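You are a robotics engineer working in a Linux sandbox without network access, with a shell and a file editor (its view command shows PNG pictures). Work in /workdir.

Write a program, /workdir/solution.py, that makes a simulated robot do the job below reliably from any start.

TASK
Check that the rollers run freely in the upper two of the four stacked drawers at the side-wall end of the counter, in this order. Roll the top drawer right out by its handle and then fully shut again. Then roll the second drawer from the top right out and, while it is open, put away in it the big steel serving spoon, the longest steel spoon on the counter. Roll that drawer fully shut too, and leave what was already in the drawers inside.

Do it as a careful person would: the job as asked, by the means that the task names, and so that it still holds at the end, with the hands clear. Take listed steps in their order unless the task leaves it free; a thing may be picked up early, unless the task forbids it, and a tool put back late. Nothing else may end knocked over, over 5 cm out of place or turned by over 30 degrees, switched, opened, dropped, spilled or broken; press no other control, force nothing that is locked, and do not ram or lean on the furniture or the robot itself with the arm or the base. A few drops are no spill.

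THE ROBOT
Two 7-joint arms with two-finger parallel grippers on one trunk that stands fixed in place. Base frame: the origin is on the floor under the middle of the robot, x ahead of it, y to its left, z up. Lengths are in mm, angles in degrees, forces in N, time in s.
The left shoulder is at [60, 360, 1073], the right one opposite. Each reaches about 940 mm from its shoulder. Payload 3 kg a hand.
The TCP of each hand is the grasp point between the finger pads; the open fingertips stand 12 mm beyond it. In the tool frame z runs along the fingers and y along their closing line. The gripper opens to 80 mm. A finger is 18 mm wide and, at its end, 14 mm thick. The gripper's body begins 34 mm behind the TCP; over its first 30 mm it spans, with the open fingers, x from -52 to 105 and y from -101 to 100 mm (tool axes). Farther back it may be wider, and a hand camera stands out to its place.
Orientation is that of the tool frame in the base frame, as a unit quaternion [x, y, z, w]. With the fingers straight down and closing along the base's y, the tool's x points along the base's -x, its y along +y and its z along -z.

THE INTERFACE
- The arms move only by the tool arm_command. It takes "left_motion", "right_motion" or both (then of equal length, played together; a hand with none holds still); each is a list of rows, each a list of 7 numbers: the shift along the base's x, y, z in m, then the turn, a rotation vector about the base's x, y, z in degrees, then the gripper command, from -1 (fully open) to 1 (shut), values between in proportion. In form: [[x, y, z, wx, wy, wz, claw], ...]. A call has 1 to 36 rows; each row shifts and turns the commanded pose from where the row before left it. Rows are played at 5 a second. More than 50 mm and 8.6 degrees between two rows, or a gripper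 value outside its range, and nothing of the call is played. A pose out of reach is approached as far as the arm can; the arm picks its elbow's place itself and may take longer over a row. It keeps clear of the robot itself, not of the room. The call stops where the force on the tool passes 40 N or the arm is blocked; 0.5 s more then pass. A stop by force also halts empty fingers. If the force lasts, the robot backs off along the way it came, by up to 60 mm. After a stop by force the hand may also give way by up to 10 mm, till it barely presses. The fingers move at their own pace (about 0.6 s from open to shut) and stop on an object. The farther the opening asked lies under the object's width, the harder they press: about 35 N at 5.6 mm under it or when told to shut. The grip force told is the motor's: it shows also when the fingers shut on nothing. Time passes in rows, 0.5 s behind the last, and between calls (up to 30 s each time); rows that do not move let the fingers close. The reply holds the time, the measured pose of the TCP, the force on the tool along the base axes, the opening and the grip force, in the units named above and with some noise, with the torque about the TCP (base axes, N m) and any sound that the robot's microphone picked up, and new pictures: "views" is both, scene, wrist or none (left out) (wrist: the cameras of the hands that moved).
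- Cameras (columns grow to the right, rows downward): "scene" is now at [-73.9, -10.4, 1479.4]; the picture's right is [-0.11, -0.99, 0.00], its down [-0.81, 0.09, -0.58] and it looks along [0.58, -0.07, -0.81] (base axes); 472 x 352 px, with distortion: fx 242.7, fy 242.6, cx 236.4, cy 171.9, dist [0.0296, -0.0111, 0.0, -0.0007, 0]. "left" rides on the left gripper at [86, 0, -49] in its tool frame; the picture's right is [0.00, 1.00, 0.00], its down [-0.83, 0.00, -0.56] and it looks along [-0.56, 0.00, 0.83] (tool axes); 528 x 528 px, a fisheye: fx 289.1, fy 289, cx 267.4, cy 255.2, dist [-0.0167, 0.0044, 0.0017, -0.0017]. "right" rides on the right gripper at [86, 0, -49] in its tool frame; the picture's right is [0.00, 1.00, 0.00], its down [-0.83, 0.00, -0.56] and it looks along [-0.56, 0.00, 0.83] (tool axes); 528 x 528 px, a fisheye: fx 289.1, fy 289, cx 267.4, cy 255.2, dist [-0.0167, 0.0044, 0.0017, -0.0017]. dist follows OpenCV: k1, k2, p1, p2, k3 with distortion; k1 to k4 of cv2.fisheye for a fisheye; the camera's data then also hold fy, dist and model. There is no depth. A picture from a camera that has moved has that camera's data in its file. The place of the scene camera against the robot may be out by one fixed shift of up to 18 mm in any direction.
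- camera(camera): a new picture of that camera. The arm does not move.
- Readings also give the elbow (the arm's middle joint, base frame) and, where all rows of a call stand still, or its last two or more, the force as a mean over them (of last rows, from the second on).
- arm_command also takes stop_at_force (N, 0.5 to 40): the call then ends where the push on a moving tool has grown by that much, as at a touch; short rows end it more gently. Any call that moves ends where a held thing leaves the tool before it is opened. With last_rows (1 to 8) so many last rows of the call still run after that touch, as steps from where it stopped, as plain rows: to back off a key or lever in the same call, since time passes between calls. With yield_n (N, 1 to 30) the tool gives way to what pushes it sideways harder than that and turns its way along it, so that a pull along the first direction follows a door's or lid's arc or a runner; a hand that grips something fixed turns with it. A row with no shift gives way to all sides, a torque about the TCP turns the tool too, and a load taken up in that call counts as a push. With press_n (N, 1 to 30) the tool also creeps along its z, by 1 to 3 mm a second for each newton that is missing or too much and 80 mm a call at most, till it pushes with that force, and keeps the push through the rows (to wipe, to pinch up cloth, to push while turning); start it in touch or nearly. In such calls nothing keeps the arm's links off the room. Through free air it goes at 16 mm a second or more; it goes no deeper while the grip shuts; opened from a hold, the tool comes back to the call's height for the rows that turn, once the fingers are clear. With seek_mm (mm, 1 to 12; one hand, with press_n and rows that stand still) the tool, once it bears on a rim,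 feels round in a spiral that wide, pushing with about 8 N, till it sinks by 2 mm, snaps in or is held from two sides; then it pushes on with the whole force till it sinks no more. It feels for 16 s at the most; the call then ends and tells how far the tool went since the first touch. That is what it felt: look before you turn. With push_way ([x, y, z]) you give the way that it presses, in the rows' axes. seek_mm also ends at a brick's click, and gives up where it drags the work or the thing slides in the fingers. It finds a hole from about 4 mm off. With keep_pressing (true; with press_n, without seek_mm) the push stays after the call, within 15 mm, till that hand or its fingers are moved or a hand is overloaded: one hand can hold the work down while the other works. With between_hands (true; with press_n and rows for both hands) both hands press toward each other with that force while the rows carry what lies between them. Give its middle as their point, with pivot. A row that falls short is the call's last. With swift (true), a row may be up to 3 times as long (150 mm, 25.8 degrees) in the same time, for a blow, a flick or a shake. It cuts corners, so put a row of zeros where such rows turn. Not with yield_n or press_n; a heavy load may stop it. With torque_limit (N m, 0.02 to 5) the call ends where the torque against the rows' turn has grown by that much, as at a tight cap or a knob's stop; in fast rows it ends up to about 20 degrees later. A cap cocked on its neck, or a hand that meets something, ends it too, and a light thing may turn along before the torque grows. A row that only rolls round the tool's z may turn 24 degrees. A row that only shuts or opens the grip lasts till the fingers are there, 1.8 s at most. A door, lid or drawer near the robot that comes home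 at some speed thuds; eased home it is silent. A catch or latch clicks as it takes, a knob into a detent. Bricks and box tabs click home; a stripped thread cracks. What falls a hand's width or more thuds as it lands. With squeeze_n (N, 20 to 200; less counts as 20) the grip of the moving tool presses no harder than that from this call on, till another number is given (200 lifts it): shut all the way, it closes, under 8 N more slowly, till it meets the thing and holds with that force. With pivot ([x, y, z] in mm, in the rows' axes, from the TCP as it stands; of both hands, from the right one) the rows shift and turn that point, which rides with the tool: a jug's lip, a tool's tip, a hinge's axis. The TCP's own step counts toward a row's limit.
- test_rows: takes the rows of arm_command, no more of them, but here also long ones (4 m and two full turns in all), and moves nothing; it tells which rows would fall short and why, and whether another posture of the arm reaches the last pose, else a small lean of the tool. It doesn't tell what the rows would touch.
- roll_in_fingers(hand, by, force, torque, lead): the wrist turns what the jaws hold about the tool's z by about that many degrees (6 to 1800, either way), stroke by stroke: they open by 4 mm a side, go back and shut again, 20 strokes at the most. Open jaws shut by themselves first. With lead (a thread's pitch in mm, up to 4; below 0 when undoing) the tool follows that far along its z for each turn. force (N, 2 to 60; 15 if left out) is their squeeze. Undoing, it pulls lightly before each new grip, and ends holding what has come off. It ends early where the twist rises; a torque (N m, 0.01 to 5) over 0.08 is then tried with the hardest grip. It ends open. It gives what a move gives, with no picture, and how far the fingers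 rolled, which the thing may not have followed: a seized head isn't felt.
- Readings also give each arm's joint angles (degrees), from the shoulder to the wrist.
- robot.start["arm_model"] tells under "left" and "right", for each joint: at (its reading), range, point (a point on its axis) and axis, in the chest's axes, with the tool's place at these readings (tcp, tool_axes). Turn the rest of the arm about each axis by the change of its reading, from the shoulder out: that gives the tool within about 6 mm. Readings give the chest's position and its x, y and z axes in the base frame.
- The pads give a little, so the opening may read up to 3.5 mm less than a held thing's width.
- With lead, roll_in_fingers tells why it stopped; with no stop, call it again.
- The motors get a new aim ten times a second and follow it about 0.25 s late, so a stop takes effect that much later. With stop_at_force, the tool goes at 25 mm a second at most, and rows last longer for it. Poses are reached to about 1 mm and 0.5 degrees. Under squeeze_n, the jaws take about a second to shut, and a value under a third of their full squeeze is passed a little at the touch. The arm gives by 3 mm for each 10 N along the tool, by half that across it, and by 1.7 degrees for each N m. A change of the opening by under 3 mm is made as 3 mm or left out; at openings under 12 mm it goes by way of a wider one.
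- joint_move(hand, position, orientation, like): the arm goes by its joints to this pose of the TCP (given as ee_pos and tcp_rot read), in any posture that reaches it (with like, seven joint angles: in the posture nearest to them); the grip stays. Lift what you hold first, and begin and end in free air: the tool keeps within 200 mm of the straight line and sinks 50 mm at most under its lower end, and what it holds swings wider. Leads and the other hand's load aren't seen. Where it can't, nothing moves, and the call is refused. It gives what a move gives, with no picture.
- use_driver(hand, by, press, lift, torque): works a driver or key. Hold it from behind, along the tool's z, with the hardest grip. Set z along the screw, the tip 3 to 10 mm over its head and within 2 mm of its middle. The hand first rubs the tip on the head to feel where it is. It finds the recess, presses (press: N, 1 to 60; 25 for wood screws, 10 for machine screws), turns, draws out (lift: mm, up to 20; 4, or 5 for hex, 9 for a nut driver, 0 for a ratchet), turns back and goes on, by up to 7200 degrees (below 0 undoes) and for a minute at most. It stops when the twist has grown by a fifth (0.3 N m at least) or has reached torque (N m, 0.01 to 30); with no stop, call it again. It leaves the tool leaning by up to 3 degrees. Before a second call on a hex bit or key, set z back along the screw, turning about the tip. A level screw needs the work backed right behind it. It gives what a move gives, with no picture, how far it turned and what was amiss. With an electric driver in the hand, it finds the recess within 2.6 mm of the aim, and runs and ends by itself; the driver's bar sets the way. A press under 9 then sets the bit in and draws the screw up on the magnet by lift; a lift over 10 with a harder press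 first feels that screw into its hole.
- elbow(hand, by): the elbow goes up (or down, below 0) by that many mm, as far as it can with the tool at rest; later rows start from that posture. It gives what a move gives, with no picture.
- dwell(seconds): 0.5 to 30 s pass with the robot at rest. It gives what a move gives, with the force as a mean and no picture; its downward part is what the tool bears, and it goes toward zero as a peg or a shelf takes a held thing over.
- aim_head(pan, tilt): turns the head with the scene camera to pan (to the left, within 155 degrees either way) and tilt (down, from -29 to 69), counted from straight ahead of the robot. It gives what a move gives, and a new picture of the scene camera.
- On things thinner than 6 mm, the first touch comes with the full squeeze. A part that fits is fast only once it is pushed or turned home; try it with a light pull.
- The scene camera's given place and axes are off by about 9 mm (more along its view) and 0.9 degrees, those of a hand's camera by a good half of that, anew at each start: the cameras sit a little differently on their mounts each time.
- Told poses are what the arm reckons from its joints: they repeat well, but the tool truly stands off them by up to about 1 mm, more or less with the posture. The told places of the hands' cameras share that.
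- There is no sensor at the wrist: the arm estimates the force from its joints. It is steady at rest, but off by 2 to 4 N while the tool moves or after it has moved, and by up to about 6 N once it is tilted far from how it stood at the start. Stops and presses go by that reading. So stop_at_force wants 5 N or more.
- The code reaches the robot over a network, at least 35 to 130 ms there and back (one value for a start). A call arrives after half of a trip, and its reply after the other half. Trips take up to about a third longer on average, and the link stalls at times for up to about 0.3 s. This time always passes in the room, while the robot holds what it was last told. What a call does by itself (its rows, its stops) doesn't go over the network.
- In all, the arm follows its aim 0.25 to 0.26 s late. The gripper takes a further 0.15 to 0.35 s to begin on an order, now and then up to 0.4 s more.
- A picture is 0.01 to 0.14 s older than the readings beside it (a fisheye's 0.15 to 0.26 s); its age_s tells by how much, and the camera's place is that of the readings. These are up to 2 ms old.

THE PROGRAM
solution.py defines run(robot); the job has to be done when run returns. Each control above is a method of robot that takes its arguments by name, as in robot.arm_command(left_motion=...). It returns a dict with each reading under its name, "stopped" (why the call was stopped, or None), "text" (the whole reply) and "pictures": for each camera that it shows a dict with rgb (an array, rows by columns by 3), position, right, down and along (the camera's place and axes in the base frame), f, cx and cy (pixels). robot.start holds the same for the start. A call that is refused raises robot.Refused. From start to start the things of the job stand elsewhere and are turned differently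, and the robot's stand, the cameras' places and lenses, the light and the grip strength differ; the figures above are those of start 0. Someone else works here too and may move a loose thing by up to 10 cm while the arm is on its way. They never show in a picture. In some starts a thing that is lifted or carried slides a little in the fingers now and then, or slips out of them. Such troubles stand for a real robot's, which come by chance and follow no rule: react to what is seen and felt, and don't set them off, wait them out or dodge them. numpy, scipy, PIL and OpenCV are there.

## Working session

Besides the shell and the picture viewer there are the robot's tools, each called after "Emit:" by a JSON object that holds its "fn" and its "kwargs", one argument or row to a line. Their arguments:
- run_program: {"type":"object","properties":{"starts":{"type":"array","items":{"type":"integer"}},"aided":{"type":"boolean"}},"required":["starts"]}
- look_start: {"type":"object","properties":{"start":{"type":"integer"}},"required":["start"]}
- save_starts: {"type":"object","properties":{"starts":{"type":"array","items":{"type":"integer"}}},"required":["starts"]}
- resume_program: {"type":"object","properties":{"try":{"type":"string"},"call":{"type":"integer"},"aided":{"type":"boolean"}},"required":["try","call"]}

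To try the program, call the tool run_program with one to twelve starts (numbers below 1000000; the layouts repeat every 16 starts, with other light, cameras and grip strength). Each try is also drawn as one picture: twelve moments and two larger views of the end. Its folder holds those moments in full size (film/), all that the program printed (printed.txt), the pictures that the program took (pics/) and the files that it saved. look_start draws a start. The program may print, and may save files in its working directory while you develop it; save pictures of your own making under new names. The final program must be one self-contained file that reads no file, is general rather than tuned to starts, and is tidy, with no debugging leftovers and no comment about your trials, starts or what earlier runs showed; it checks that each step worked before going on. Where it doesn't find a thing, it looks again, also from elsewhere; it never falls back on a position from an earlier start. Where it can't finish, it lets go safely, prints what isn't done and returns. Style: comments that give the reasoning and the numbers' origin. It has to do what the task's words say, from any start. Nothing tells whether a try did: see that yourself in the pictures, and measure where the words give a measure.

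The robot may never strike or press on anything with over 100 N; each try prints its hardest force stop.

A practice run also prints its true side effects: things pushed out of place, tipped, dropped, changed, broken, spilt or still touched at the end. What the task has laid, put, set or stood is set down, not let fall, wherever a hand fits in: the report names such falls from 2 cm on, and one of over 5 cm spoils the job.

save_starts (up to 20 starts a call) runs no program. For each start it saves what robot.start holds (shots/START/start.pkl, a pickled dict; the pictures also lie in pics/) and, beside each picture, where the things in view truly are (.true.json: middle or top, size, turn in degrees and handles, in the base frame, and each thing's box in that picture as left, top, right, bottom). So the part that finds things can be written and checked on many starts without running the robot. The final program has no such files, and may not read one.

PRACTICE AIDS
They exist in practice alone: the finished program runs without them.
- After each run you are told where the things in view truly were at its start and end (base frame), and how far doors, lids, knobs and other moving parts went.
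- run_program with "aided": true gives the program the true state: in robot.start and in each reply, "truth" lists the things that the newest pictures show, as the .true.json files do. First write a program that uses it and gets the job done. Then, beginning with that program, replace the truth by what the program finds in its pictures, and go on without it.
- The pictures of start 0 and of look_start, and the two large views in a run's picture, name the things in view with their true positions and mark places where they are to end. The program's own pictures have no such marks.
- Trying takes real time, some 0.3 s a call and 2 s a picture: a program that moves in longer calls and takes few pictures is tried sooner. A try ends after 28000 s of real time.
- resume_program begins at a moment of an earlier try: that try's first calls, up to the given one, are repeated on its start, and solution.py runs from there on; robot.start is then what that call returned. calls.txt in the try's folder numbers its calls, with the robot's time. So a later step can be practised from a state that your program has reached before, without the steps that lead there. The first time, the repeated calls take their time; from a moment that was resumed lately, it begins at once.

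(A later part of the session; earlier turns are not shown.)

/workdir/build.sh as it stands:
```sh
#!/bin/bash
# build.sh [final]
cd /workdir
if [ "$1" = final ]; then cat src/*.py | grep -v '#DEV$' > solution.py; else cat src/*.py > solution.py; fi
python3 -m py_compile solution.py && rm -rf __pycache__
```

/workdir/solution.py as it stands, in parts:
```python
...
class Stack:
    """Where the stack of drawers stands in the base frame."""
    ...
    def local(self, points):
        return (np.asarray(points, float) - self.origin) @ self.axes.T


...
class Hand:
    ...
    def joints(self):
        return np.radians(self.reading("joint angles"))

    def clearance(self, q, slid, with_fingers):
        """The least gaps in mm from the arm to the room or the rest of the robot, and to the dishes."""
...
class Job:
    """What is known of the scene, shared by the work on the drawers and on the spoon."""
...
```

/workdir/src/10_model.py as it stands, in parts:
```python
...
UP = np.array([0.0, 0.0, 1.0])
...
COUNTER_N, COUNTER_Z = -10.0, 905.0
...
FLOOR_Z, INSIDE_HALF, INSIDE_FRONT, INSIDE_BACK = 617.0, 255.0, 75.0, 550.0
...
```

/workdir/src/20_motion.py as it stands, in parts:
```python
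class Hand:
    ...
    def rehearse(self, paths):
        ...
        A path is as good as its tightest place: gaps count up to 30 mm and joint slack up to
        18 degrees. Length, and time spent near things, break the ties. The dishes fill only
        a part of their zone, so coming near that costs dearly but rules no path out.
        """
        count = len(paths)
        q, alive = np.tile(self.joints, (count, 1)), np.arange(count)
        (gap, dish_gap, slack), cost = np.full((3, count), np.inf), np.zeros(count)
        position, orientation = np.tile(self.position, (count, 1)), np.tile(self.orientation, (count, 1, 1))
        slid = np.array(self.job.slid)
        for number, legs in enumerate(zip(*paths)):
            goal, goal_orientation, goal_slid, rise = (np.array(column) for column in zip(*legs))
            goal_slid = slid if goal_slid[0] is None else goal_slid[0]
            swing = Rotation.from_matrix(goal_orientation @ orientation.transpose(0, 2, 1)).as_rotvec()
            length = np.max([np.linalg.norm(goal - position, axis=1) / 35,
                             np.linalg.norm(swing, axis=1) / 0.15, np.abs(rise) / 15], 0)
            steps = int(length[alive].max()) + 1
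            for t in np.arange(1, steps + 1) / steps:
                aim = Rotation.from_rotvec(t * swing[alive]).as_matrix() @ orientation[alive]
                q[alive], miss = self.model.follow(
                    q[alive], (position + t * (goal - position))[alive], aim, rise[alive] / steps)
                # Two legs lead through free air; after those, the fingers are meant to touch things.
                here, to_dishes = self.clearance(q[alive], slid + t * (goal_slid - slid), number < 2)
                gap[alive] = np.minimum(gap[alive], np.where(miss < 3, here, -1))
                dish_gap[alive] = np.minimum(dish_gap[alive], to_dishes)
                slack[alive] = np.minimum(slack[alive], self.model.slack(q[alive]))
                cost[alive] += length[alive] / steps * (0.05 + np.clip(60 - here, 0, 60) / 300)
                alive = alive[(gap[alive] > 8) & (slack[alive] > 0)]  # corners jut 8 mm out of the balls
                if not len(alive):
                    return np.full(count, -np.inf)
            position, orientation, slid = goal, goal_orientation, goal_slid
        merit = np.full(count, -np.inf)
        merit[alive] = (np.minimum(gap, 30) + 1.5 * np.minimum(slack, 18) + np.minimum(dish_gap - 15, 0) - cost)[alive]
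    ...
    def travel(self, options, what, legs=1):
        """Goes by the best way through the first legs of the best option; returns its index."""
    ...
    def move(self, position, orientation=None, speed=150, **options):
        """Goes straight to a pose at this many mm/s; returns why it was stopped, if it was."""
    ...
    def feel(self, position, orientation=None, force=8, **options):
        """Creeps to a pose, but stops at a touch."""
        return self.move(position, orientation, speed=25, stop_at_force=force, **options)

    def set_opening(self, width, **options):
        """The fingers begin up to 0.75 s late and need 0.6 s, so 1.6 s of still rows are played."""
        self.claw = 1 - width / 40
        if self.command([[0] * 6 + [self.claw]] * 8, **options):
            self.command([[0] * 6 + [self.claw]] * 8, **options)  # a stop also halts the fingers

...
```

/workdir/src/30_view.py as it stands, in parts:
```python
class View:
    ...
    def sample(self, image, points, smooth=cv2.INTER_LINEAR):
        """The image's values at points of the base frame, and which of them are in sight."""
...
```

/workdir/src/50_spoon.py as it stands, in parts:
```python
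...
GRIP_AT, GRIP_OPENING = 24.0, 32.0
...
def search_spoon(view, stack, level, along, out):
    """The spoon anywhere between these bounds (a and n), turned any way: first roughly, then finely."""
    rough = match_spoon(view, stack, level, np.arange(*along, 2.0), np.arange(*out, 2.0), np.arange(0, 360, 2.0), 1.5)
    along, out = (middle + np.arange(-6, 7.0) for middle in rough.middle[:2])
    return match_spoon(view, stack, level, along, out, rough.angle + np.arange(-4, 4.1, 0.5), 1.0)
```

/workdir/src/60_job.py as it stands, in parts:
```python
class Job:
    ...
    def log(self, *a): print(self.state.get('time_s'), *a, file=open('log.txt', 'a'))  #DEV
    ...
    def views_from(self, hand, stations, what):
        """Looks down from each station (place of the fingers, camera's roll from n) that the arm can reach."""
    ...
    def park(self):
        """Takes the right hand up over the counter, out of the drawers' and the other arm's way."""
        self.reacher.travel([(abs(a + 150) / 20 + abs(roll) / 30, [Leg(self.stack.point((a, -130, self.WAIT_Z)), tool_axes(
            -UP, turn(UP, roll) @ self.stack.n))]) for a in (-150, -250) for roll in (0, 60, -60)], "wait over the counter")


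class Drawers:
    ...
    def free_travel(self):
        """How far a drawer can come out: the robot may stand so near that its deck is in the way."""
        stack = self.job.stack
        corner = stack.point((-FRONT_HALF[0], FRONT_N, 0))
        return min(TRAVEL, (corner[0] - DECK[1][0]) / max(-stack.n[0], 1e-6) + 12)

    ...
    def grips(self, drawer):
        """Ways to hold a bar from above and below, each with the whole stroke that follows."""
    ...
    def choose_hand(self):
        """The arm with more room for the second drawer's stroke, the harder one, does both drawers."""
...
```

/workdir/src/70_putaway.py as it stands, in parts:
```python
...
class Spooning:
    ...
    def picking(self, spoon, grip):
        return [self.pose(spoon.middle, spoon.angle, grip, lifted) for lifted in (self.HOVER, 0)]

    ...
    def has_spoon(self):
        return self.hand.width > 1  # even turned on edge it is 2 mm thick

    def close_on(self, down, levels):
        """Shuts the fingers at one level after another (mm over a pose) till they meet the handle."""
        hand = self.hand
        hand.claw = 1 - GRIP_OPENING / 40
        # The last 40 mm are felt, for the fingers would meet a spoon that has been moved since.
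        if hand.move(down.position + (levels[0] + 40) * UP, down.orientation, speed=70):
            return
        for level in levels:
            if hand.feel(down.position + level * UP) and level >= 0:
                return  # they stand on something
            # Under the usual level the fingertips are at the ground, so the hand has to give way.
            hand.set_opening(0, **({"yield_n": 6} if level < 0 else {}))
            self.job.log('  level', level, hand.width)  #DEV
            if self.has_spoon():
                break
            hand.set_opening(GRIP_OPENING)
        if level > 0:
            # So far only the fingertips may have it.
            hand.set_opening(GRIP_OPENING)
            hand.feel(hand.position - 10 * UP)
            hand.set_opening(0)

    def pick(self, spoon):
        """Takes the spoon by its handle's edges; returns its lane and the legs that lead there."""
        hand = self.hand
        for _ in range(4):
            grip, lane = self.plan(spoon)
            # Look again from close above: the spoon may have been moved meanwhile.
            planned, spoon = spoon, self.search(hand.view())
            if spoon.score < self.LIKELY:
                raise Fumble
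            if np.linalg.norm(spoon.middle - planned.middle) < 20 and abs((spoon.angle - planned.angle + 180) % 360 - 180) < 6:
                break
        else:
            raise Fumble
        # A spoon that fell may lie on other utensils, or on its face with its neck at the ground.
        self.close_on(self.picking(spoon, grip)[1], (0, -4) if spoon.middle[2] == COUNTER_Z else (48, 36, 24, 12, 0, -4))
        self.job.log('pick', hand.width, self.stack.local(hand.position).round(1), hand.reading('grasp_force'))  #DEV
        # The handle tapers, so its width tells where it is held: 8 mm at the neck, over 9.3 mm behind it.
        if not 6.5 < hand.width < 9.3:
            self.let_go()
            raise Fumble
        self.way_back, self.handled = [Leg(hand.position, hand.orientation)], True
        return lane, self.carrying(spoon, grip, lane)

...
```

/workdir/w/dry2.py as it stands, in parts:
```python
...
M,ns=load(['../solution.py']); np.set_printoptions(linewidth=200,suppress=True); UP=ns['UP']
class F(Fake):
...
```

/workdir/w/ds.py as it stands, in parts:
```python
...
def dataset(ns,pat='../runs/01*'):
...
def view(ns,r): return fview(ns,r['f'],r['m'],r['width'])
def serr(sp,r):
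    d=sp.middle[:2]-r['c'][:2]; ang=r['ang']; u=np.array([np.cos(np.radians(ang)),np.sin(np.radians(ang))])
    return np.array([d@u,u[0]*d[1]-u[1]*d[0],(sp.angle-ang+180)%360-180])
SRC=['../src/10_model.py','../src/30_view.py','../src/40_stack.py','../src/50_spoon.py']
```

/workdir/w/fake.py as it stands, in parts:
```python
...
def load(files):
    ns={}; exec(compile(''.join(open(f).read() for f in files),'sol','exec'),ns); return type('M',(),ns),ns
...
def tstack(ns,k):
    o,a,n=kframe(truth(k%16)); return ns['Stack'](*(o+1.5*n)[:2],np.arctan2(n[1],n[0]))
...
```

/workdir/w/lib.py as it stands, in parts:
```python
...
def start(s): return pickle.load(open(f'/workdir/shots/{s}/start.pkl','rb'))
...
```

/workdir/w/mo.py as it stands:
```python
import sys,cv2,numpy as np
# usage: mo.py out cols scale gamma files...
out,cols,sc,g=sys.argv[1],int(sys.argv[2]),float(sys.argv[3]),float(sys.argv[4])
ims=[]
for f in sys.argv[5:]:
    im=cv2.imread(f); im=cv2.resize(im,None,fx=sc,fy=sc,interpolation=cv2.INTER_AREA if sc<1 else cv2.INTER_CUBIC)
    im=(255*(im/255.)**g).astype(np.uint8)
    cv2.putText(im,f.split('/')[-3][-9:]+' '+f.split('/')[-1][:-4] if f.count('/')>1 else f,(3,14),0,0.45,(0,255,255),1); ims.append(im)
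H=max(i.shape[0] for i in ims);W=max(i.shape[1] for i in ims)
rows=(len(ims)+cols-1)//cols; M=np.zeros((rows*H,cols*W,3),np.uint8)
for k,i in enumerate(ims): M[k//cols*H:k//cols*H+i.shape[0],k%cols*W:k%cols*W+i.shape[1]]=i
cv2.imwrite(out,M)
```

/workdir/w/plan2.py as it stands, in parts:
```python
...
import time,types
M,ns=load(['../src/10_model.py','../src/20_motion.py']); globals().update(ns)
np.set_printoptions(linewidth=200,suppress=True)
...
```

```bash
cd /workdir && cat > w/c44.py <<'E'
import pickle,json,sys,numpy as np,glob
sys.path.insert(0,'/workdir')
import solution as S
class R: pass
for st in sorted(int(d.split('/')[1]) for d in glob.glob('shots/*') if d.split('/')[1].isdigit()):
    r=R(); r.start=pickle.load(open(f'shots/{st}/start.pkl','rb'))
    fs=[f for f in glob.glob('runs/*/views.txt') if int(f.split('start')[1].split('/')[0])%16==st%16]
    rows=[json.loads(l) for f in fs for l in open(f)]; rows=[x for x in rows if x['stack']]
    job=S.Job(r); job.stack=S.Stack(*rows[-1]['stack'])
    out=[]
    for h in job.hands.values():
        g=h.clearance(h.joints[None],[0,0],True)
        out.append((h.name,job.stack.local(h.position).round(),round(float(g[0][0])),round(float(g[1][0]))))
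    if min(o[2] for o in out)<40: print(st,out)
print(len(glob.glob('shots/*')))
E
python3 w/c44.py; rm -rf __pycache__; for s in 43 59; do cut -c1-150 runs/028_start$s/log.txt | grep -v "plan \|fit " | sed -n '/look for the spoon/,$p' | head -24; done; grep -h -A3 "at the spoon" runs/0[12]*_start{11,27}/log.txt | cut -c1-120
```

```text
0 [('left', array([ 188.,  340., 1182.]), 22, 613), ('right', array([-166.,   57., 1181.]), 227, 369)]
12 [('left', array([ 179.,  321., 1164.]), 31, 588), ('right', array([-217.,   -8., 1177.]), 255, 315)]
44 [('left', array([ 226.,  347., 1193.]), -16, 624), ('right', array([-239.,    5., 1166.]), 245, 318)]
17
145.8 at look for the spoon [-151. -130. 1130.] [ 6. 42.  6. 48. -3. 90. 54.]
147.0 search [ -93. -186.  905.] 166.5 0.65
161.0 at the spoon [-117. -180. 1070.] [ -10.   53.   37.   47.  -26.   77. -196.]
161.0 choice Grip(side=-1, pitch=10, roll=0, yaw=0) 1.5:-95/90/5
162.1 search [ -78. -191.  905.] 168.5 0.54
172.8   level 0 9.6
172.8 pick 9.6 [-101.6 -186.2  920.4] 24.3
189.2 at look for the spoon [-150. -130. 1130.] [ 15.  28. -11.  75.  18.  66.  15.]
190.4 search [ -95. -186.  905.] 166.5 0.71
201.1 at the spoon [-119. -181. 1072.] [  9.  46.  -5.  53.  10.  71. -29.]
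201.1 choice Grip(side=1, pitch=-12, roll=0, yaw=0) 3.0:25/90/-12
202.2 search [ -93. -188.  905.] 166.0 0.71
212.7   level 0 0.0
219.0   level -4 0.0
220.2   stop right [-117.5 -182.5  918.9] 18.5 stopped in row 1 (right hand): the force on the tool passed its limit at 40 N (the readings are from af
222.9 pick 32.2 [-117.4 -183.1  918.8] 0.0
234.1 at look for the spoon [-150. -130. 1130.] [ 18.  43. -18.  48.  12.  90.  49.]
235.3 search [-132. -220.  905.] 172.0 0.58
247.0 at the spoon [-157. -217. 1076.] [ 13.  47. -12.  52.  -5.  74. -31.]
247.0 choice Grip(side=1, pitch=0, roll=16, yaw=0) 1.5:-95/90/5
248.2 search [-133. -222.  905.] 171.5 0.74
257.6   level 0 7.8
257.6 pick 7.8 [-155.8 -218.5  927.3] 25.0
258.6 leg [-157. -218.  962.] [-0.9 -0.2 -0.1] 7.8
143.3 at look for the spoon [-149. -129. 1130.] [ 8. 41.  2. 49. -1. 90. 54.]
144.4 search [ -94. -188.  905.] 167.0 0.6
159.1 at the spoon [-117. -182. 1072.] [ -11.   53.   38.   47.  -26.   78. -197.]
159.1 choice Grip(side=-1, pitch=10, roll=0, yaw=0) 1.4:-100/90/5
160.1 search [ -76. -191.  905.] 168.0 0.54
170.4   level 0 9.4
170.4 pick 9.4 [-100.2 -186.4  920.5] 44.1
186.7 at look for the spoon [-150. -131. 1129.] [11. 42. -4. 48.  3. 90. 53.]
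187.8 search [ -93. -187.  905.] 166.5 0.59
199.2 at the spoon [-116. -182. 1071.] [  2.  45.   8.  54.  -1.  70. -24.]
199.2 choice Grip(side=1, pitch=-12, roll=0, yaw=0) 3.1:25/90/-12
200.3 search [ -90. -189.  905.] 166.0 0.65
211.0   level 0 8.1
211.0 pick 8.1 [-112.8 -183.5  919.8] 44.1
212.0 leg [-113. -182.  956.] [-0.4  0.7 -0.5] 8.1
213.0 leg [-114. -143.  956.] [-0.4 -0.6  0.4] 8.1
217.6 leg [ 27. 260. 962.] [1.3 1.1 0.5] 8.1
220.6 leg [ 25. 260. 717.] [0.1 0.5 0.5] 8.1
225.0   stop right [ 25.6 259.6 634.5] 8.1 stopped in row 17 (right hand): the force on the tool changed by as much as was asked; the commanded pose n
225.0 leg [ 26. 260. 634.] [ 0.8  0.2 -4. ] 8.1
233.7 lies [ 25. 238. 617.] 90.0 0.69
239.1 at wait over the counter [-150. -130. 1130.] [ 14.  42. -11.  49.   8.  90.  51.]
245.1   stop left [-45.2 352.3 653.7] 10.9 stopped in row 27 (left hand): the force on the tool changed by as much as was asked; the commanded pose no
245.1 roll -12 11 349.7 10.9 [ 2. -2.  0.] None
77.7 at the spoon [-116. -183. 1072.] [ -4.  46.  19.  54.  -9.  70. -22.] miss 1.1
77.7 choice Grip(side=1, pitch=-12, roll=0, yaw=0) 3.9:-95/-90/9
78.8     true spoon [ -93. -188.  916.] 167 tilt 0 [905.0, 927.0]
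81.3     true spoon [-150. -172.  916.] 167 tilt 3 [904.0, 928.0]
--
118.1 at the spoon [-158. -109. 1071.] [ -8.  35.  26.  71. -16.  77. -40.] miss 0.5
118.1 choice Grip(side=1, pitch=0, roll=0, yaw=0) 3.2:-105/90/9
119.2     true spoon [-135. -103.  916.] -168 tilt 0 [905.0, 927.0]
121.7     true spoon [-135. -103.  916.] -168 tilt 0 [905.0, 927.0]
--
153.5 at the spoon [-137. -117. 1070.] [ -4.  42.  24.  61. -16.  81. -29.] miss 1.6
153.5 choice Grip(side=1, pitch=0, roll=0, yaw=0) 3.2:-105/90/9
154.6     true spoon [-114. -116.  916.] -179 tilt 0 [905.0, 927.0]
157.1     true spoon [-114. -116.  916.] -179 tilt 0 [905.0, 927.0]
--
110.4 at the spoon [-115. -182. 1072.] [ -4.  47.  19.  53. -10.  70. -22.] miss 1.1
110.4 choice Grip(side=1, pitch=-12, roll=0, yaw=0) 3.6:-90/-90/9
111.5     true spoon [ -94. -188.  916.] 167 tilt 0 [905.0, 927.0]
111.5 search [ -91. -189.  905.] 166.0 0.6
--
170.3 at the spoon [-118. -183. 1070.] [ -3.  46.  16.  53.  -7.  71. -22.] miss 0.7
170.3 choice Grip(side=1, pitch=-12, roll=0, yaw=0) 3.3:20/90/9
171.4     true spoon [ -94. -189.  916.] 166 tilt 0 [905.0, 927.0]
171.4 search [ -92. -190.  905.] 165.5 0.61
--
204.2 at the spoon [-112. -181. 1071.] [ -2.  47.  16.  52.  -7.  71. -22.] miss 0.8
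204.2 choice Grip(side=1, pitch=-12, roll=0, yaw=0) 3.3:20/90/9
205.3     true spoon [ -89. -188.  916.] 167 tilt 3 [904.0, 928.0]
205.3 search [ -86. -190.  905.] 166.0 0.55
--
245.6 at the spoon [ -99. -118. 1073.] [  8.  47.  11.  48. -16.  82. -18.] miss 0.3
245.6 choice Grip(side=1, pitch=0, roll=8, yaw=0) 2.8:-100/90/9
246.7     true spoon [ -71. -122.  916.] 170 tilt 14 [898.0, 935.0]
246.7 search [ -70. -123.  905.] 170.0 0.53
```

```bash
cd /workdir && ls runs/028_start59/pics/*.png | tr '\n' ' '; cat w/ds.py | head -60
```

```text
runs/028_start59/pics/000_left.png runs/028_start59/pics/000_right.png runs/028_start59/pics/000_scene.png runs/028_start59/pics/005_right.png runs/028_start59/pics/010_right.png runs/028_start59/pics/021_left.png runs/028_start59/pics/048_left.png runs/028_start59/pics/063_right.png runs/028_start59/pics/068_right.png runs/028_start59/pics/072_right.png runs/028_start59/pics/077_right.png runs/028_start59/pics/090_right.png runs/028_start59/pics/095_right.png runs/028_start59/pics/111_right.png from fake import *
import os
def dataset(ns,pat='../runs/01*'):
    out=[]
    for d in sorted(glob.glob(pat)):
        if not os.path.exists(d+'/views.txt'): continue
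        L=[json.loads(l) for l in open(d+'/views.txt')][1:]; pics={}
        for f in sorted(glob.glob(d+'/pics/*right.png'))[1:]: pics.setdefault(tuple(np.round(json.load(open(f[:-4]+'.json'))['position'])),[]).append(f)
        for l in L:
            fs=pics.get(tuple(np.round(l['pos'][0]))) or [v for k,v in pics.items() if v and np.abs(np.array(k)-l['pos'][0]).max()<1.1][:1] and [v for k,v in pics.items() if v and np.abs(np.array(k)-l['pos'][0]).max()<1.1][0]
            if not fs: continue
            f=fs.pop(0); st=ns['Stack'](*l['stack']); eye=st.local(l['pos'][0]); t=l['spoon']
            r=dict(f=f,st=st,m={k:np.array(v) for k,v in l['mounts'].items()},slid=l['slid'],width=l['width'],eye=eye,t=t,c=None,ang=None)
            if t:
                u=np.array([np.cos(np.radians(t['yaw'])),np.sin(np.radians(t['yaw'])),0])@st.axes.T
                r['c'],r['ang']=st.local(t['centre']),np.degrees(np.arctan2(u[1],u[0]))
            on=t and abs(r['c'][2]-916)<4 and r['c'][1]<0; ind=t and r['c'][2]<680 and l['width']>20
            if l['slid'][1]<100: kind='other'
            elif l['width']<20: kind='held'
            elif eye[2]>1150: kind='over' if on else 'bare'
            elif eye[2]>1060: kind='hover' if on else 'barehover'
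            elif eye[2]>985 and eye[1]<100: kind='low'
            else: kind='drawer' if ind else 'empty'
            r['kind']=kind; out.append(r)
    return out
def view(ns,r): return fview(ns,r['f'],r['m'],r['width'])
def serr(sp,r):
    d=sp.middle[:2]-r['c'][:2]; ang=r['ang']; u=np.array([np.cos(np.radians(ang)),np.sin(np.radians(ang))])
    return np.array([d@u,u[0]*d[1]-u[1]*d[0],(sp.angle-ang+180)%360-180])
SRC=['../src/10_model.py','../src/30_view.py','../src/40_stack.py','../src/50_spoon.py']
```

Emit:
{"fn": "save_starts", "kwargs": {
  "starts": [73,89,105,121,137,76,92,108,66,82,77,93,64,80,79,95,71,87,103,69]
}}

```text
shots/73: start.pkl, pics/000_scene.true.json, pics/000_right.true.json, pics/000_left.true.json
shots/89: start.pkl, pics/000_scene.true.json, pics/000_right.true.json, pics/000_left.true.json
shots/105: start.pkl, pics/000_scene.true.json, pics/000_right.true.json, pics/000_left.true.json
shots/121: start.pkl, pics/000_scene.true.json, pics/000_right.true.json, pics/000_left.true.json
shots/137: start.pkl, pics/000_scene.true.json, pics/000_right.true.json, pics/000_left.true.json
shots/76: start.pkl, pics/000_scene.true.json, pics/000_right.true.json, pics/000_left.true.json
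shots/92: start.pkl, pics/000_scene.true.json, pics/000_right.true.json, pics/000_left.true.json
shots/108: start.pkl, pics/000_scene.true.json, pics/000_right.true.json, pics/000_left.true.json
shots/66: start.pkl, pics/000_scene.true.json, pics/000_right.true.json, pics/000_left.true.json
shots/82: start.pkl, pics/000_scene.true.json, pics/000_right.true.json, pics/000_left.true.json
shots/77: start.pkl, pics/000_scene.true.json, pics/000_right.true.json, pics/000_left.true.json
shots/93: start.pkl, pics/000_scene.true.json, pics/000_right.true.json, pics/000_left.true.json
shots/64: start.pkl, pics/000_scene.true.json, pics/000_right.true.json, pics/000_left.true.json
shots/80: start.pkl, pics/000_scene.true.json, pics/000_right.true.json, pics/000_left.true.json
shots/79: start.pkl, pics/000_scene.true.json, pics/000_right.true.json, pics/000_left.true.json
shots/95: start.pkl, pics/000_scene.true.json, pics/000_right.true.json, pics/000_left.true.json
shots/71: start.pkl, pics/000_scene.true.json, pics/000_right.true.json, pics/000_left.true.json
shots/87: start.pkl, pics/000_scene.true.json, pics/000_right.true.json, pics/000_left.true.json
shots/103: start.pkl, pics/000_scene.true.json, pics/000_right.true.json, pics/000_left.true.json
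shots/69: start.pkl, pics/000_scene.true.json, pics/000_right.true.json, pics/000_left.true.json
```

```bash
cd /workdir && python3 w/c44.py; rm -rf __pycache__; python3 w/mo.py w/o.png 3 0.9 0.7 runs/028_start59/pics/{072,077,095}_right.png; cat w/dry2.py w/fake.py
```

```text
0 [('left', array([ 188.,  340., 1182.]), 22, 613), ('right', array([-166.,   57., 1181.]), 227, 369)]
12 [('left', array([ 179.,  321., 1164.]), 31, 588), ('right', array([-217.,   -8., 1177.]), 255, 315)]
44 [('left', array([ 226.,  347., 1193.]), -16, 624), ('right', array([-239.,    5., 1166.]), 245, 318)]
64 [('left', array([ 218.,  284., 1144.]), -8, 546), ('right', array([-226.,  -44., 1104.]), 185, 243)]
77 [('left', array([ 186.,  311., 1152.]), 23, 575), ('right', array([-204., -103., 1104.]), 185, 195)]
79 [('left', array([ 179.,  343., 1166.]), 31, 609), ('right', array([-195.,  -69., 1199.]), 278, 287)]
80 [('left', array([ 178.,  339., 1192.]), 33, 616), ('right', array([-255.,   24., 1170.]), 245, 335)]
89 [('left', array([ 204.,  287., 1178.]), 6, 563), ('right', array([-175.,  -28., 1174.]), 248, 297)]
105 [('left', array([ 221.,  269., 1134.]), -10, 528), ('right', array([-202.,  -30., 1194.]), 247, 310)]
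108 [('left', array([ 201.,  319., 1105.]), 9, 565), ('right', array([-239.,   18., 1141.]), 222, 315)]
137 [('left', array([ 175.,  213., 1162.]), 26, 490), ('right', array([-103.,  -75., 1159.]), 172, 253)]
37
from ds import *
import pickle,os
M,ns=load(['../solution.py']); np.set_printoptions(linewidth=200,suppress=True); UP=ns['UP']
class F(Fake):
    def arm_command(s,**k):
        k.pop('stop_at_force',0); r=super().arm_command(**k); r['stopped']=None; return r
ns['Hand'].view=lambda s:None
ns['Job'].log=lambda s,*a:setattr(s,'last',a) if a[0]=='plan' else setattr(s,'choice',a) if a[0]=='choice' else None
D=dataset(ns); E=[r for r in D if r['kind']=='empty']
def setup(k):
    job=ns['Job'](F(k,ns)); st=job.stack=tstack(ns,k)
    list(job.views_from(job.reacher,(((-60,110,1000),-30),((-60,110,1000),30)),'x')); job.park(); d=ns['Drawers'](job); d.choose_hand(); job.d=d; job.notes=[]; out=d.free_travel(); out-=4*(out<475)
    for dr in(0,1):
        o=d.grips(dr); legs=o[d.hand.travel(o,'h',legs=2)][1]; job.notes.append(job.last[3]); d.hand.move(legs[2].position); d.hand.move(legs[2].position+out*st.n)
        if dr==0: d.hand.move(legs[2].position); d.hand.move(legs[2].position+70*st.n)
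    job.slid[1]=out
    if d.hand is job.reacher: d.hand.move(d.hand.position+45*st.n)
    S=ns['Spooning'](job); list(ns['itertools'].islice(job.views_from(S.hand,S.over_drawer,'x'),2))
    e=[r for r in E if abs(r['slid'][1]-out)<12]; e=[r for r in e if r['f'][:20]==e[0]['f'][:20]][:2]
    lanes=ns['free_lanes']([view(ns,r) for r in e],e[0]['st'],S.lane_n); S.lanes=[l for l in lanes if l.cost<lanes[0].cost+10]
    next(job.views_from(S.hand,S.OVER_COUNTER,'x')); return job,S
if __name__=='__main__':
  N=int(sys.argv[1])
  for k in map(int,sys.argv[2:]):
    job,S=setup(k); st=job.stack; t=truth(k)['serving spoon']; u=np.array([np.cos(np.radians(t['yaw'])),np.sin(np.radians(t['yaw'])),0])@st.axes.T
    c,ang=st.local(t['centre']),np.degrees(np.arctan2(u[1],u[0])); s0=job.robot.st; rng=np.random.default_rng(k)
    print('==',k,job.notes,np.degrees(S.hand.joints).round())
    for i in range(N):
        while True:
            d=100*np.exp(1j*rng.uniform(0,6.28))*(i>0)*rng.uniform(.6,1); m=np.array([c[0]+d.real,c[1]+d.imag,905]); an=ang+(i>0)*rng.uniform(-15,15)
            if -305<m[1]-134*abs(np.sin(np.radians(an))) and m[1]<-25 or i==0: break
        job.robot.st=job.state=s0
        try:
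            sp=ns['Spoon'](m,an,1); g,l=S.plan(sp); print('  ',m[:2].round(),round(an),tuple(g),job.choice[2],*job.last[3:],flush=True)
            if job.d.hand is job.reacher:
                h=job.reacher
                for leg in S.picking(sp,g)+S.carrying(sp,g,l): h.move(leg.position,leg.orientation)
                h.move(h.position+150*UP); q=np.degrees(h.joints).round(); h.travel(job.d.grips(1),'h',legs=2); print('       retake',q,*job.last[3:],flush=True)
        except ns['Trouble'] as e: print('  ',m[:2].round(),round(an),'NO WAY',flush=True)
"""offline stand-in: kinematics only"""
import sys,glob; sys.path.insert(0,'/workdir/w')
from lib import *
def load(files):
    ns={}; exec(compile(''.join(open(f).read() for f in files),'sol','exec'),ns); return type('M',(),ns),ns
from scipy.spatial.transform import Rotation as Rot
class Fake:
    def __init__(s,k,ns):
        s.start=start(k); s.start['truth']=list(truth(k).values()); s.st=dict(s.start); s.ns=ns
        s.m={h:ns['ArmModel'](s.start['arm_model'][h],np.array(s.start['chest position'])) for h in('left','right')}
    def _set(s,h,q,p,R):
        s.st=dict(s.st); s.st.update({h+'_joint angles':np.degrees(q[0]),h+'_ee_pos':p,h+'_tcp_rot':Rot.from_matrix(R).as_quat()}); return s.st
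    def _get(s,h): return np.radians(s.st[h+'_joint angles'])[None],np.array(s.st[h+'_ee_pos']),Rot.from_quat(s.st[h+'_tcp_rot']).as_matrix()
    def arm_command(s,left_motion=None,right_motion=None,**k):
        h='left' if left_motion else 'right'; q,p,R=s._get(h); rows=left_motion or right_motion
        if 'stop_at_force' in k: rows=rows[:len(rows)//2]
        for r in rows:
            p=p+np.array(r[:3])*1000; R=Rot.from_rotvec(r[3:6],degrees=True).as_matrix()@R
            q,e=s.m[h].follow(q,p[None],R[None],np.zeros(1))
        return s._set(h,q,p,R)
    def elbow(s,hand,by):
        q,p,R=s._get(hand)
        for i in range(8): q,e=s.m[hand].follow(q,p[None],R[None],np.array([by/8]))
        return s._set(hand,q,p,R)
    def dwell(s,**k): return s.st
    def camera(s,camera): return s.st
def sview(ns,S,name,mounts): return ns['View'](name,S['pictures'][name],S,mounts)
def fview(ns,f,mounts,width=80):
    """view from a saved picture; tool pose from the nominal mount"""
    p=loadpic(f); name=f[:-4].split('_')[-1]; st={}
    if name!='scene':
        C=np.array([p['right'],p['down'],p['along']]).T; M=np.array([[0,1,0],[-.8264,0,-.563],[-.563,0,.8264]]).T
        R=Rot.from_matrix(C@M.T).as_matrix(); st={name+'_ee_pos':p['position']-R@[86,0,-49],name+'_tcp_rot':Rot.from_matrix(R).as_quat(),name+'_gripper_width':width}
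    return ns['View'](name,p,st,mounts)
def zm(): return {k:np.zeros(6) for k in('scene','left','right')}
def tstack(ns,k):
    o,a,n=kframe(truth(k%16)); return ns['Stack'](*(o+1.5*n)[:2],np.arctan2(n[1],n[0]))
def err(st,T): return np.r_[T.local(st.origin)[:2],np.degrees((st.place[2]-T.place[2]+np.pi)%(2*np.pi)-np.pi)].round(1)
```

View /workdir/w/o.png

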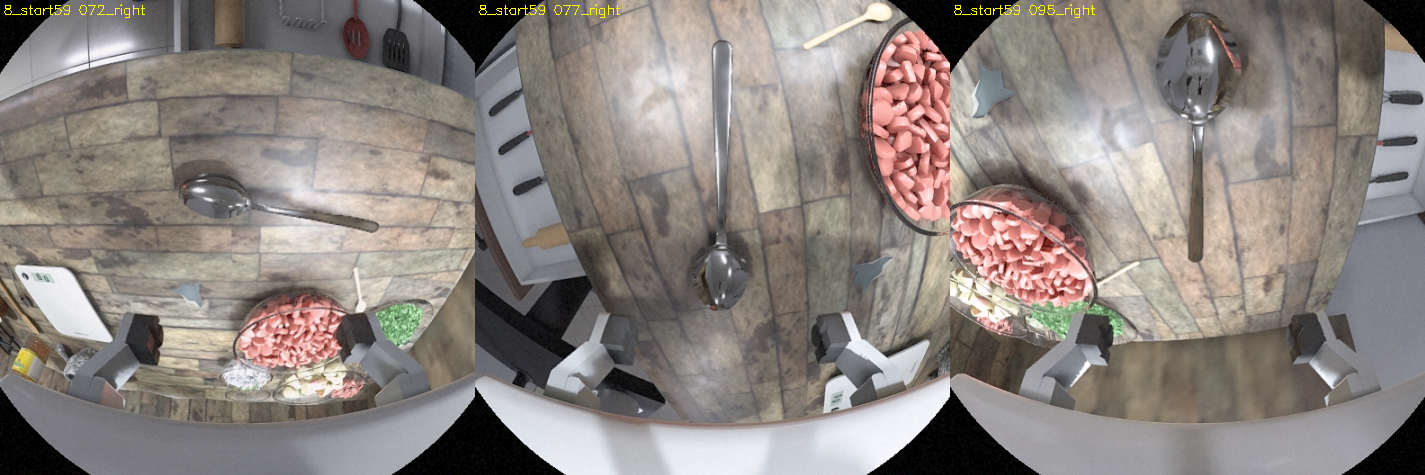

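```bash
cd /workdir && python3 - <<'E'
p='src/20_motion.py'; s=open(p).read()
s=s.replace('''        slid = np.array(self.job.slid)
        for number''','''        slid = np.array(self.job.slid)
        # An arm that stands too near to something may leave: it has 120 mm of its way to gain room.
        lack, gone = max(15 - self.clearance(q[:1], slid, True)[0][0], 0), np.zeros(count)
        for number''')
s=s.replace('''                gap[alive] = np.minimum(gap[alive], np.where(miss < 3, here, -1))
''','''                gone += 35 * length / steps
                here += lack * np.clip(1 - gone[alive] / 120, 0, 1)
                gap[alive] = np.minimum(gap[alive], np.where(miss < 3, here, -1))
''')
open(p,'w').write(s)
E
./build.sh; cat > w/dry3.py <<'E'
from dry2 import *
import time
def truth_stack(k): return tstack(ns,k)
for k in map(int,sys.argv[1:]):
    t=time.time()
    job=ns['Job'](F(k,ns)); st=job.stack=tstack(ns,k)
    try:
        n=len(list(job.views_from(job.reacher,(((-60,110,1000),-30),((-60,110,1000),30)),'x'))); job.park(); d=ns['Drawers'](job); d.choose_hand(); notes=[n,d.hand.name,round(job.hands['left'].clearance(job.hands['left'].joints[None],[0,0],True)[0][0])]; out=d.free_travel(); out-=4*(out<475)
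        for dr in(0,1):
            o=d.grips(dr); legs=o[d.hand.travel(o,'h',legs=2)][1]; notes.append(job.last[3:5]); d.hand.move(legs[2].position); d.hand.move(legs[2].position+out*st.n)
            if dr==0: d.hand.move(legs[2].position); d.hand.move(legs[2].position+70*st.n)
        print(k,k%16,notes,round(time.time()-t),flush=True)
    except ns['Trouble'] as e: print(k,k%16,'FAIL',e,flush=True)
E
cd w; (python3 dry3.py 44 64 89 105 108 77 137 73 121 76 92 > a.txt & python3 dry3.py 66 82 93 80 79 95 71 87 103 69 > b.txt; wait); cat a.txt b.txt
```

```text
44 12 [2, 'left', -12, ('merit 36 gap 20 slack 20 dish 304', np.int64(108)), ('merit 45 gap 26 slack 20 dish 315', np.int64(120))] 10
64 0 [2, 'left', -9, ('merit 40 gap 21 slack 20 dish 319', np.int64(142)), ('merit 45 gap 26 slack 24 dish 315', np.int64(144))] 9
89 9 [2, 'left', 5, ('merit 38 gap 20 slack 19 dish 304', np.int64(176)), ('merit 43 gap 25 slack 17 dish 302', np.int64(109))] 9
105 9 [2, 'left', -12, ('merit 38 gap 20 slack 19 dish 304', np.int64(159)), ('merit 44 gap 25 slack 18 dish 302', np.int64(105))] 9
108 12 [2, 'left', 14, ('merit 40 gap 23 slack 17 dish 319', np.int64(124)), ('merit 45 gap 26 slack 19 dish 315', np.int64(116))] 9
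77 13 [2, 'left', 26, ('merit 43 gap 26 slack 17 dish 319', np.int64(122)), ('merit 45 gap 26 slack 19 dish 315', np.int64(120))] 9
137 9 [2, 'left', 25, ('merit 40 gap 26 slack 15 dish 319', np.int64(192)), ('merit 44 gap 25 slack 17 dish 302', np.int64(99))] 9
73 9 [2, 'left', 102, ('merit 41 gap 26 slack 15 dish 319', np.int64(206)), ('merit 46 gap 26 slack 19 dish 315', np.int64(105))] 10
121 9 [2, 'left', 92, ('merit 41 gap 26 slack 15 dish 319', np.int64(204)), ('merit 45 gap 25 slack 18 dish 302', np.int64(99))] 10
76 12 [2, 'left', 94, ('merit 43 gap 26 slack 17 dish 319', np.int64(135)), ('merit 45 gap 26 slack 19 dish 315', np.int64(120))] 10
92 12 [2, 'left', 118, ('merit 43 gap 26 slack 17 dish 319', np.int64(136)), ('merit 45 gap 26 slack 19 dish 315', np.int64(117))] 9
66 2 [2, 'left', 70, ('merit 43 gap 26 slack 17 dish 319', np.int64(131)), ('merit 45 gap 26 slack 19 dish 315', np.int64(120))] 10
82 2 [2, 'left', 141, ('merit 42 gap 26 slack 16 dish 319', np.int64(142)), ('merit 45 gap 26 slack 20 dish 315', np.int64(109))] 10
93 13 [2, 'left', 53, ('merit 43 gap 26 slack 17 dish 319', np.int64(132)), ('merit 43 gap 26 slack 19 dish 315', np.int64(110))] 10
80 0 [2, 'left', 32, ('merit 45 gap 26 slack 20 dish 319', np.int64(153)), ('merit 45 gap 26 slack 25 dish 315', np.int64(139))] 7
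79 15 [2, 'left', 35, ('merit 45 gap 26 slack 20 dish 319', np.int64(155)), ('merit 45 gap 26 slack 25 dish 315', np.int64(140))] 11
95 15 [2, 'left', 151, ('merit 45 gap 26 slack 20 dish 319', np.int64(182)), ('merit 45 gap 26 slack 25 dish 315', np.int64(140))] 9
71 7 [2, 'right', 236, ('merit 49 gap 27 slack 19 dish 216', np.int64(65)), ('merit 41 gap 25 slack 19 dish 302', np.int64(176))] 9
87 7 [2, 'right', 219, ('merit 49 gap 27 slack 19 dish 216', np.int64(65)), ('merit 41 gap 25 slack 20 dish 302', np.int64(176))] 9
103 7 [2, 'right', 266, ('merit 47 gap 27 slack 21 dish 216', np.int64(61)), ('merit 41 gap 25 slack 21 dish 302', np.int64(171))] 10
69 5 [2, 'left', 122, ('merit 44 gap 26 slack 24 dish 319', np.int64(285)), ('merit 29 gap 27 slack 7 dish 317', np.int64(206))] 10
```

```bash
cd /workdir/w && cat > mm.py <<'E'
from ds import *
M,ns=load(SRC); np.set_printoptions(linewidth=200,suppress=True,precision=2)
import cv2
ims=[]
for d,f in (('../runs/028_start59','077'),('../runs/028_start43',None)):
    R=[r for r in dataset(ns,d) if r['eye'][2]>1060 and r['slid'][1]>100]
    r=R[1]; print(r['f'],r['eye'],r['m']['right']); v=view(ns,r); st=r['st']
    c=st.local([874,-246,905]); u=np.array([np.cos(np.radians(-148)),np.sin(np.radians(-148)),0])@st.axes.T; ang=np.degrees(np.arctan2(u[1],u[0])); print(c,ang)
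    for off in range(-24,13,3):
        m=c+off*u; sp=ns['match_spoon'](v,st,905,m[0]+np.arange(-1,1.1),m[1]+np.arange(-4,4.1),ang+np.arange(-2,2.1,.5),1.0); print(off,sp.middle,sp.angle,round(sp.score,2))
    al,ou=c[0]+np.arange(-170,170,.5),c[1]+np.arange(-70,70,.5)
    for z in (921,):
        im=v.sample(v.rgb,ns['plane'](st,al,ou,z))[0].copy()
        pl=ns['spoon_outline'](4)[0]*np.exp(1j*np.radians(ang))
        for p in pl: cv2.circle(im,(int((p.real+170)*2),int((p.imag+70)*2)),1,(0,255,0),-1)
        ims.append(im)
cv2.imwrite('o.png',np.vstack(ims)[...,::-1])
E
python3 mm.py
```

```text
../runs/028_start59/pics/077_right.png [ -42.45 -200.13 1135.  ] [-4.31 -4.34 -4.39  0.32 -0.12  0.01]
[ -93.35 -186.94  905.  ] 166.95590615706323
-24 [ -70.97 -192.36  905.  ] 168.45590615706323 0.44
-21 [ -73.89 -191.68  905.  ] 167.45590615706323 0.52
-18 [ -76.82 -191.01  905.  ] 168.45590615706323 0.53
-15 [ -77.74 -191.33  905.  ] 168.45590615706323 0.54
-12 [ -80.66 -190.65  905.  ] 168.45590615706323 0.52
-9 [ -83.58 -190.97  905.  ] 168.45590615706323 0.48
-6 [ -87.51 -190.3   905.  ] 168.95590615706323 0.47
-3 [ -91.43 -186.62  905.  ] 166.95590615706323 0.5
0 [ -94.35 -185.94  905.  ] 166.45590615706323 0.56
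3 [ -95.27 -186.27  905.  ] 166.45590615706323 0.57
6 [ -98.2  -185.59  905.  ] 166.95590615706323 0.51
9 [-101.12 -184.91  905.  ] 164.95590615706323 0.41
12 [-104.04 -186.23  905.  ] 168.45590615706323 0.36
../runs/028_start43/pics/076_right.png [ -41.81 -198.5  1133.5 ] [ 0.99  4.29 -4.22 -0.31  0.21  0.12]
[ -95.09 -186.24  905.  ] 166.51698204570508
-24 [ -72.75 -191.83  905.  ] 167.51698204570508 0.5
-21 [ -75.67 -191.13  905.  ] 168.01698204570508 0.53
-18 [ -77.59 -191.43  905.  ] 168.51698204570508 0.54
-15 [ -79.51 -190.73  905.  ] 168.51698204570508 0.54
-12 [ -82.42 -191.03  905.  ] 168.51698204570508 0.52
-9 [ -87.34 -188.34  905.  ] 167.01698204570508 0.5
-6 [ -90.26 -187.64  905.  ] 167.01698204570508 0.53
-3 [ -93.18 -185.94  905.  ] 166.51698204570508 0.53
0 [ -96.09 -186.24  905.  ] 166.51698204570508 0.54
3 [ -97.01 -185.54  905.  ] 166.51698204570508 0.55
6 [ -99.93 -184.84  905.  ] 165.51698204570508 0.46
9 [-102.84 -183.14  905.  ] 165.01698204570508 0.37
12 [-105.76 -179.44  905.  ] 164.51698204570508 0.35[ WARN:0@4.959] global loadsave.cpp:1063 imwrite_ Unsupported depth image for selected encoder is fallbacked to CV_8U.
```

View /workdir/w/o.png

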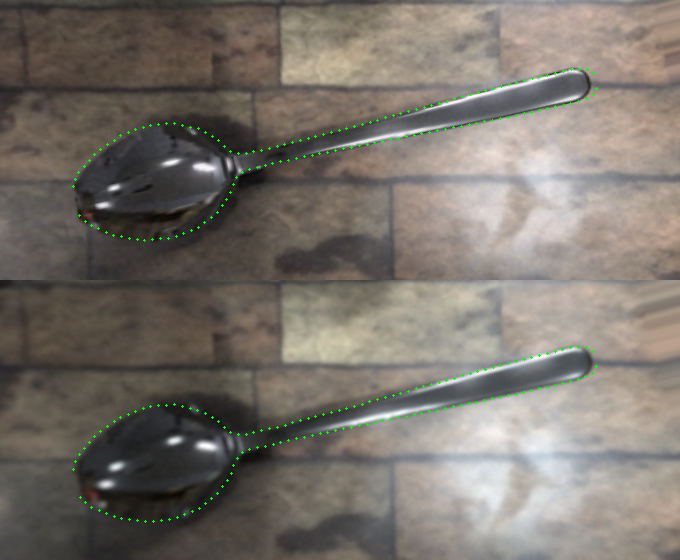

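```bash
cd /workdir/w && cat > mm2.py <<'E'
from ds import *
import time,pickle
M,ns=load(SRC); np.set_printoptions(linewidth=200,suppress=True,precision=1)
D=[r for r in dataset(ns,'../runs/0[12]*') if r['kind'] in('hover','over') and r['t'] and r['t']['tilt']<16]
# unaided runs: first looks, truth from the layout if it has not been moved
print(len(D))
part=int(sys.argv[1]); out=[]
for r in D[part::2]:
    v=view(ns,r); st=r['st']; c=r['c']
    rough=ns['match_spoon'](v,st,905,c[0]+np.random.uniform(0,2)+np.arange(-40,40,2.),c[1]+np.random.uniform(0,2)+np.arange(-40,40,2.),np.round(r['ang']/2)*2+np.arange(-10,11,2.),1.5)
    row=[]
    for w in (6,20):
        al,ou=(m+np.arange(-w,w+1.) for m in rough.middle[:2]); t=time.time()
        sp=ns['match_spoon'](v,st,905,al,ou,rough.angle+np.arange(-4,4.1,.5),1.0); row.append(np.r_[serr(sp,r),sp.score,time.time()-t])
    out.append((r['f'],r['kind'],row))
pickle.dump(out,open(f'mm2_{part}.pkl','wb'))
E
(python3 mm2.py 0 & python3 mm2.py 1; wait); python3 - <<'E'
import pickle,numpy as np
np.set_printoptions(linewidth=200,suppress=True,precision=2)
o=pickle.load(open('mm2_0.pkl','rb'))+pickle.load(open('mm2_1.pkl','rb'))
for kind in('over','hover'):
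    A=np.array([r[2] for r in o if r[1]==kind]); print(kind,len(A)); print(A.mean(0)); print(A.std(0)); print(np.abs(A).max(0))
for r in o:
    if np.abs(np.array(r[2])[:,0]).max()>6: print(r[0],r[1],*r[2])
E
```

```text
216
216
over 119
[[-0.22 -0.04 -0.05  0.56  0.23]
 [-0.19 -0.07 -0.08  0.56  0.29]]
[[2.18 1.33 0.73 0.05 0.03]
 [2.21 1.45 0.7  0.05 0.05]]
[[10.95  3.44  3.48  0.67  0.28]
 [10.29  7.12  3.98  0.67  0.47]]
hover 97
[[ 0.93 -0.03 -0.06  0.59  0.23]
 [ 1.07 -0.03 -0.06  0.59  0.29]]
[[2.6  0.87 0.48 0.05 0.04]
 [2.18 0.88 0.48 0.05 0.04]]
[[13.08  2.28  1.35  0.75  0.3 ]
 [ 6.15  2.28  1.35  0.75  0.43]]
../runs/013_start16/pics/067_right.png over [-10.95   2.59   2.71   0.47   0.27] [-0.06  0.06  0.71  0.49  0.32]
../runs/013_start16/pics/077_right.png hover [-13.08   0.1   -0.29   0.57   0.25] [-0.05  0.46 -0.29  0.58  0.33]
../runs/014_start1/pics/065_right.png over [ 2.75 -1.68  0.    0.47  0.17] [-10.29  -1.66   0.     0.48   0.28]
../runs/014_start27/pics/133_right.png over [-0.56  3.15  3.48  0.4   0.23] [6.32 4.42 3.98 0.41 0.31]
../runs/015_start35/pics/076_right.png hover [ 6.15 -1.41  0.58  0.56  0.2 ] [ 6.15 -1.41  0.58  0.56  0.25]
```

```bash
cd /workdir && python3 - <<'E'
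p='src/50_spoon.py'; s=open(p).read()
s=s.replace('''    along, out = (middle + np.arange(-6, 7.0) for middle in rough.middle[:2])
''','''    # The rim of the bowl's shadow can draw the rough match 15 mm along the handle.
    along, out = (middle + np.arange(-20, 21.0) for middle in rough.middle[:2])
''')
open(p,'w').write(s)
p='src/70_putaway.py'; s=open(p).read()
a=s.index('        for level in levels:'); b=s.index('    def pick(self')
s=s[:a]+'''        for level in levels:
            if hand.feel(down.position + level * UP) and level >= 0:
                return  # they stand on something
            # Under the usual level the fingertips are at the ground, so the hand has to give way.
            hand.set_opening(0, **({"yield_n": 6} if level < 0 else {}))
            self.job.log('  level', level, hand.width)  #DEV
            if self.has_spoon():
                if level > 0:  # so far only the fingertips may have it
                    hand.set_opening(GRIP_OPENING)
                    hand.feel(hand.position - 10 * UP)
                    hand.set_opening(0)
                return
            if level < 0:
                hand.move(hand.position + 10 * UP)  # off the ground, which opening fingers would scrape
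            hand.set_opening(GRIP_OPENING)

'''+s[b:]
s=s.replace('''        # A spoon that fell may lie on other utensils, or on its face with its neck at the ground.
        self.close_on(self.picking(spoon, grip)[1], (0, -4) if spoon.middle[2] == COUNTER_Z else (48, 36, 24, 12, 0, -4))
''','''        # A spoon that fell may lie on other utensils, or on its face with its neck at the ground.
        on_others = (48, 36, 24, 12) if spoon.middle[2] == FLOOR_Z else ()
        self.close_on(self.picking(spoon, grip)[1], (*on_others, 0, -4) if self.handled else (0,))
''')
open(p,'w').write(s)
E
./build.sh; sed -n '/def close_on/,/def check_hold/p' src/70_putaway.py
```

```text
    def close_on(self, down, levels):
        """Shuts the fingers at one level after another (mm over a pose) till they meet the handle."""
        hand = self.hand
        hand.claw = 1 - GRIP_OPENING / 40
        # The last 40 mm are felt, for the fingers would meet a spoon that has been moved since.
        if hand.move(down.position + (levels[0] + 40) * UP, down.orientation, speed=70):
            return
        for level in levels:
            if hand.feel(down.position + level * UP) and level >= 0:
                return  # they stand on something
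            # Under the usual level the fingertips are at the ground, so the hand has to give way.
            hand.set_opening(0, **({"yield_n": 6} if level < 0 else {}))
            self.job.log('  level', level, hand.width)  #DEV
            if self.has_spoon():
                if level > 0:  # so far only the fingertips may have it
                    hand.set_opening(GRIP_OPENING)
                    hand.feel(hand.position - 10 * UP)
                    hand.set_opening(0)
                return
            if level < 0:
                hand.move(hand.position + 10 * UP)  # off the ground, which opening fingers would scrape
            hand.set_opening(GRIP_OPENING)

    def pick(self, spoon):
        """Takes the spoon by its handle's edges; returns its lane and the legs that lead there."""
        hand = self.hand
        for _ in range(4):
            grip, lane = self.plan(spoon)
            # Look again from close above: the spoon may have been moved meanwhile.
            planned, spoon = spoon, self.search(hand.view())
            if spoon.score < self.LIKELY:
                raise Fumble
            if np.linalg.norm(spoon.middle - planned.middle) < 20 and abs((spoon.angle - planned.angle + 180) % 360 - 180) < 6:
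                break
        else:
            raise Fumble
        # A spoon that fell may lie on other utensils, or on its face with its neck at the ground.
        on_others = (48, 36, 24, 12) if spoon.middle[2] == FLOOR_Z else ()
        self.close_on(self.picking(spoon, grip)[1], (*on_others, 0, -4) if self.handled else (0,))
        self.job.log('pick', hand.width, self.stack.local(hand.position).round(1), hand.reading('grasp_force'))  #DEV
        # The handle tapers, so its width tells where it is held: 8 mm at the neck, over 9.3 mm behind it.
        if not 6.5 < hand.width < 9.3:
            self.let_go()
            raise Fumble
        self.way_back, self.handled = [Leg(hand.position, hand.orientation)], True
        return lane, self.carrying(spoon, grip, lane)

    def check_hold(self, width):
```

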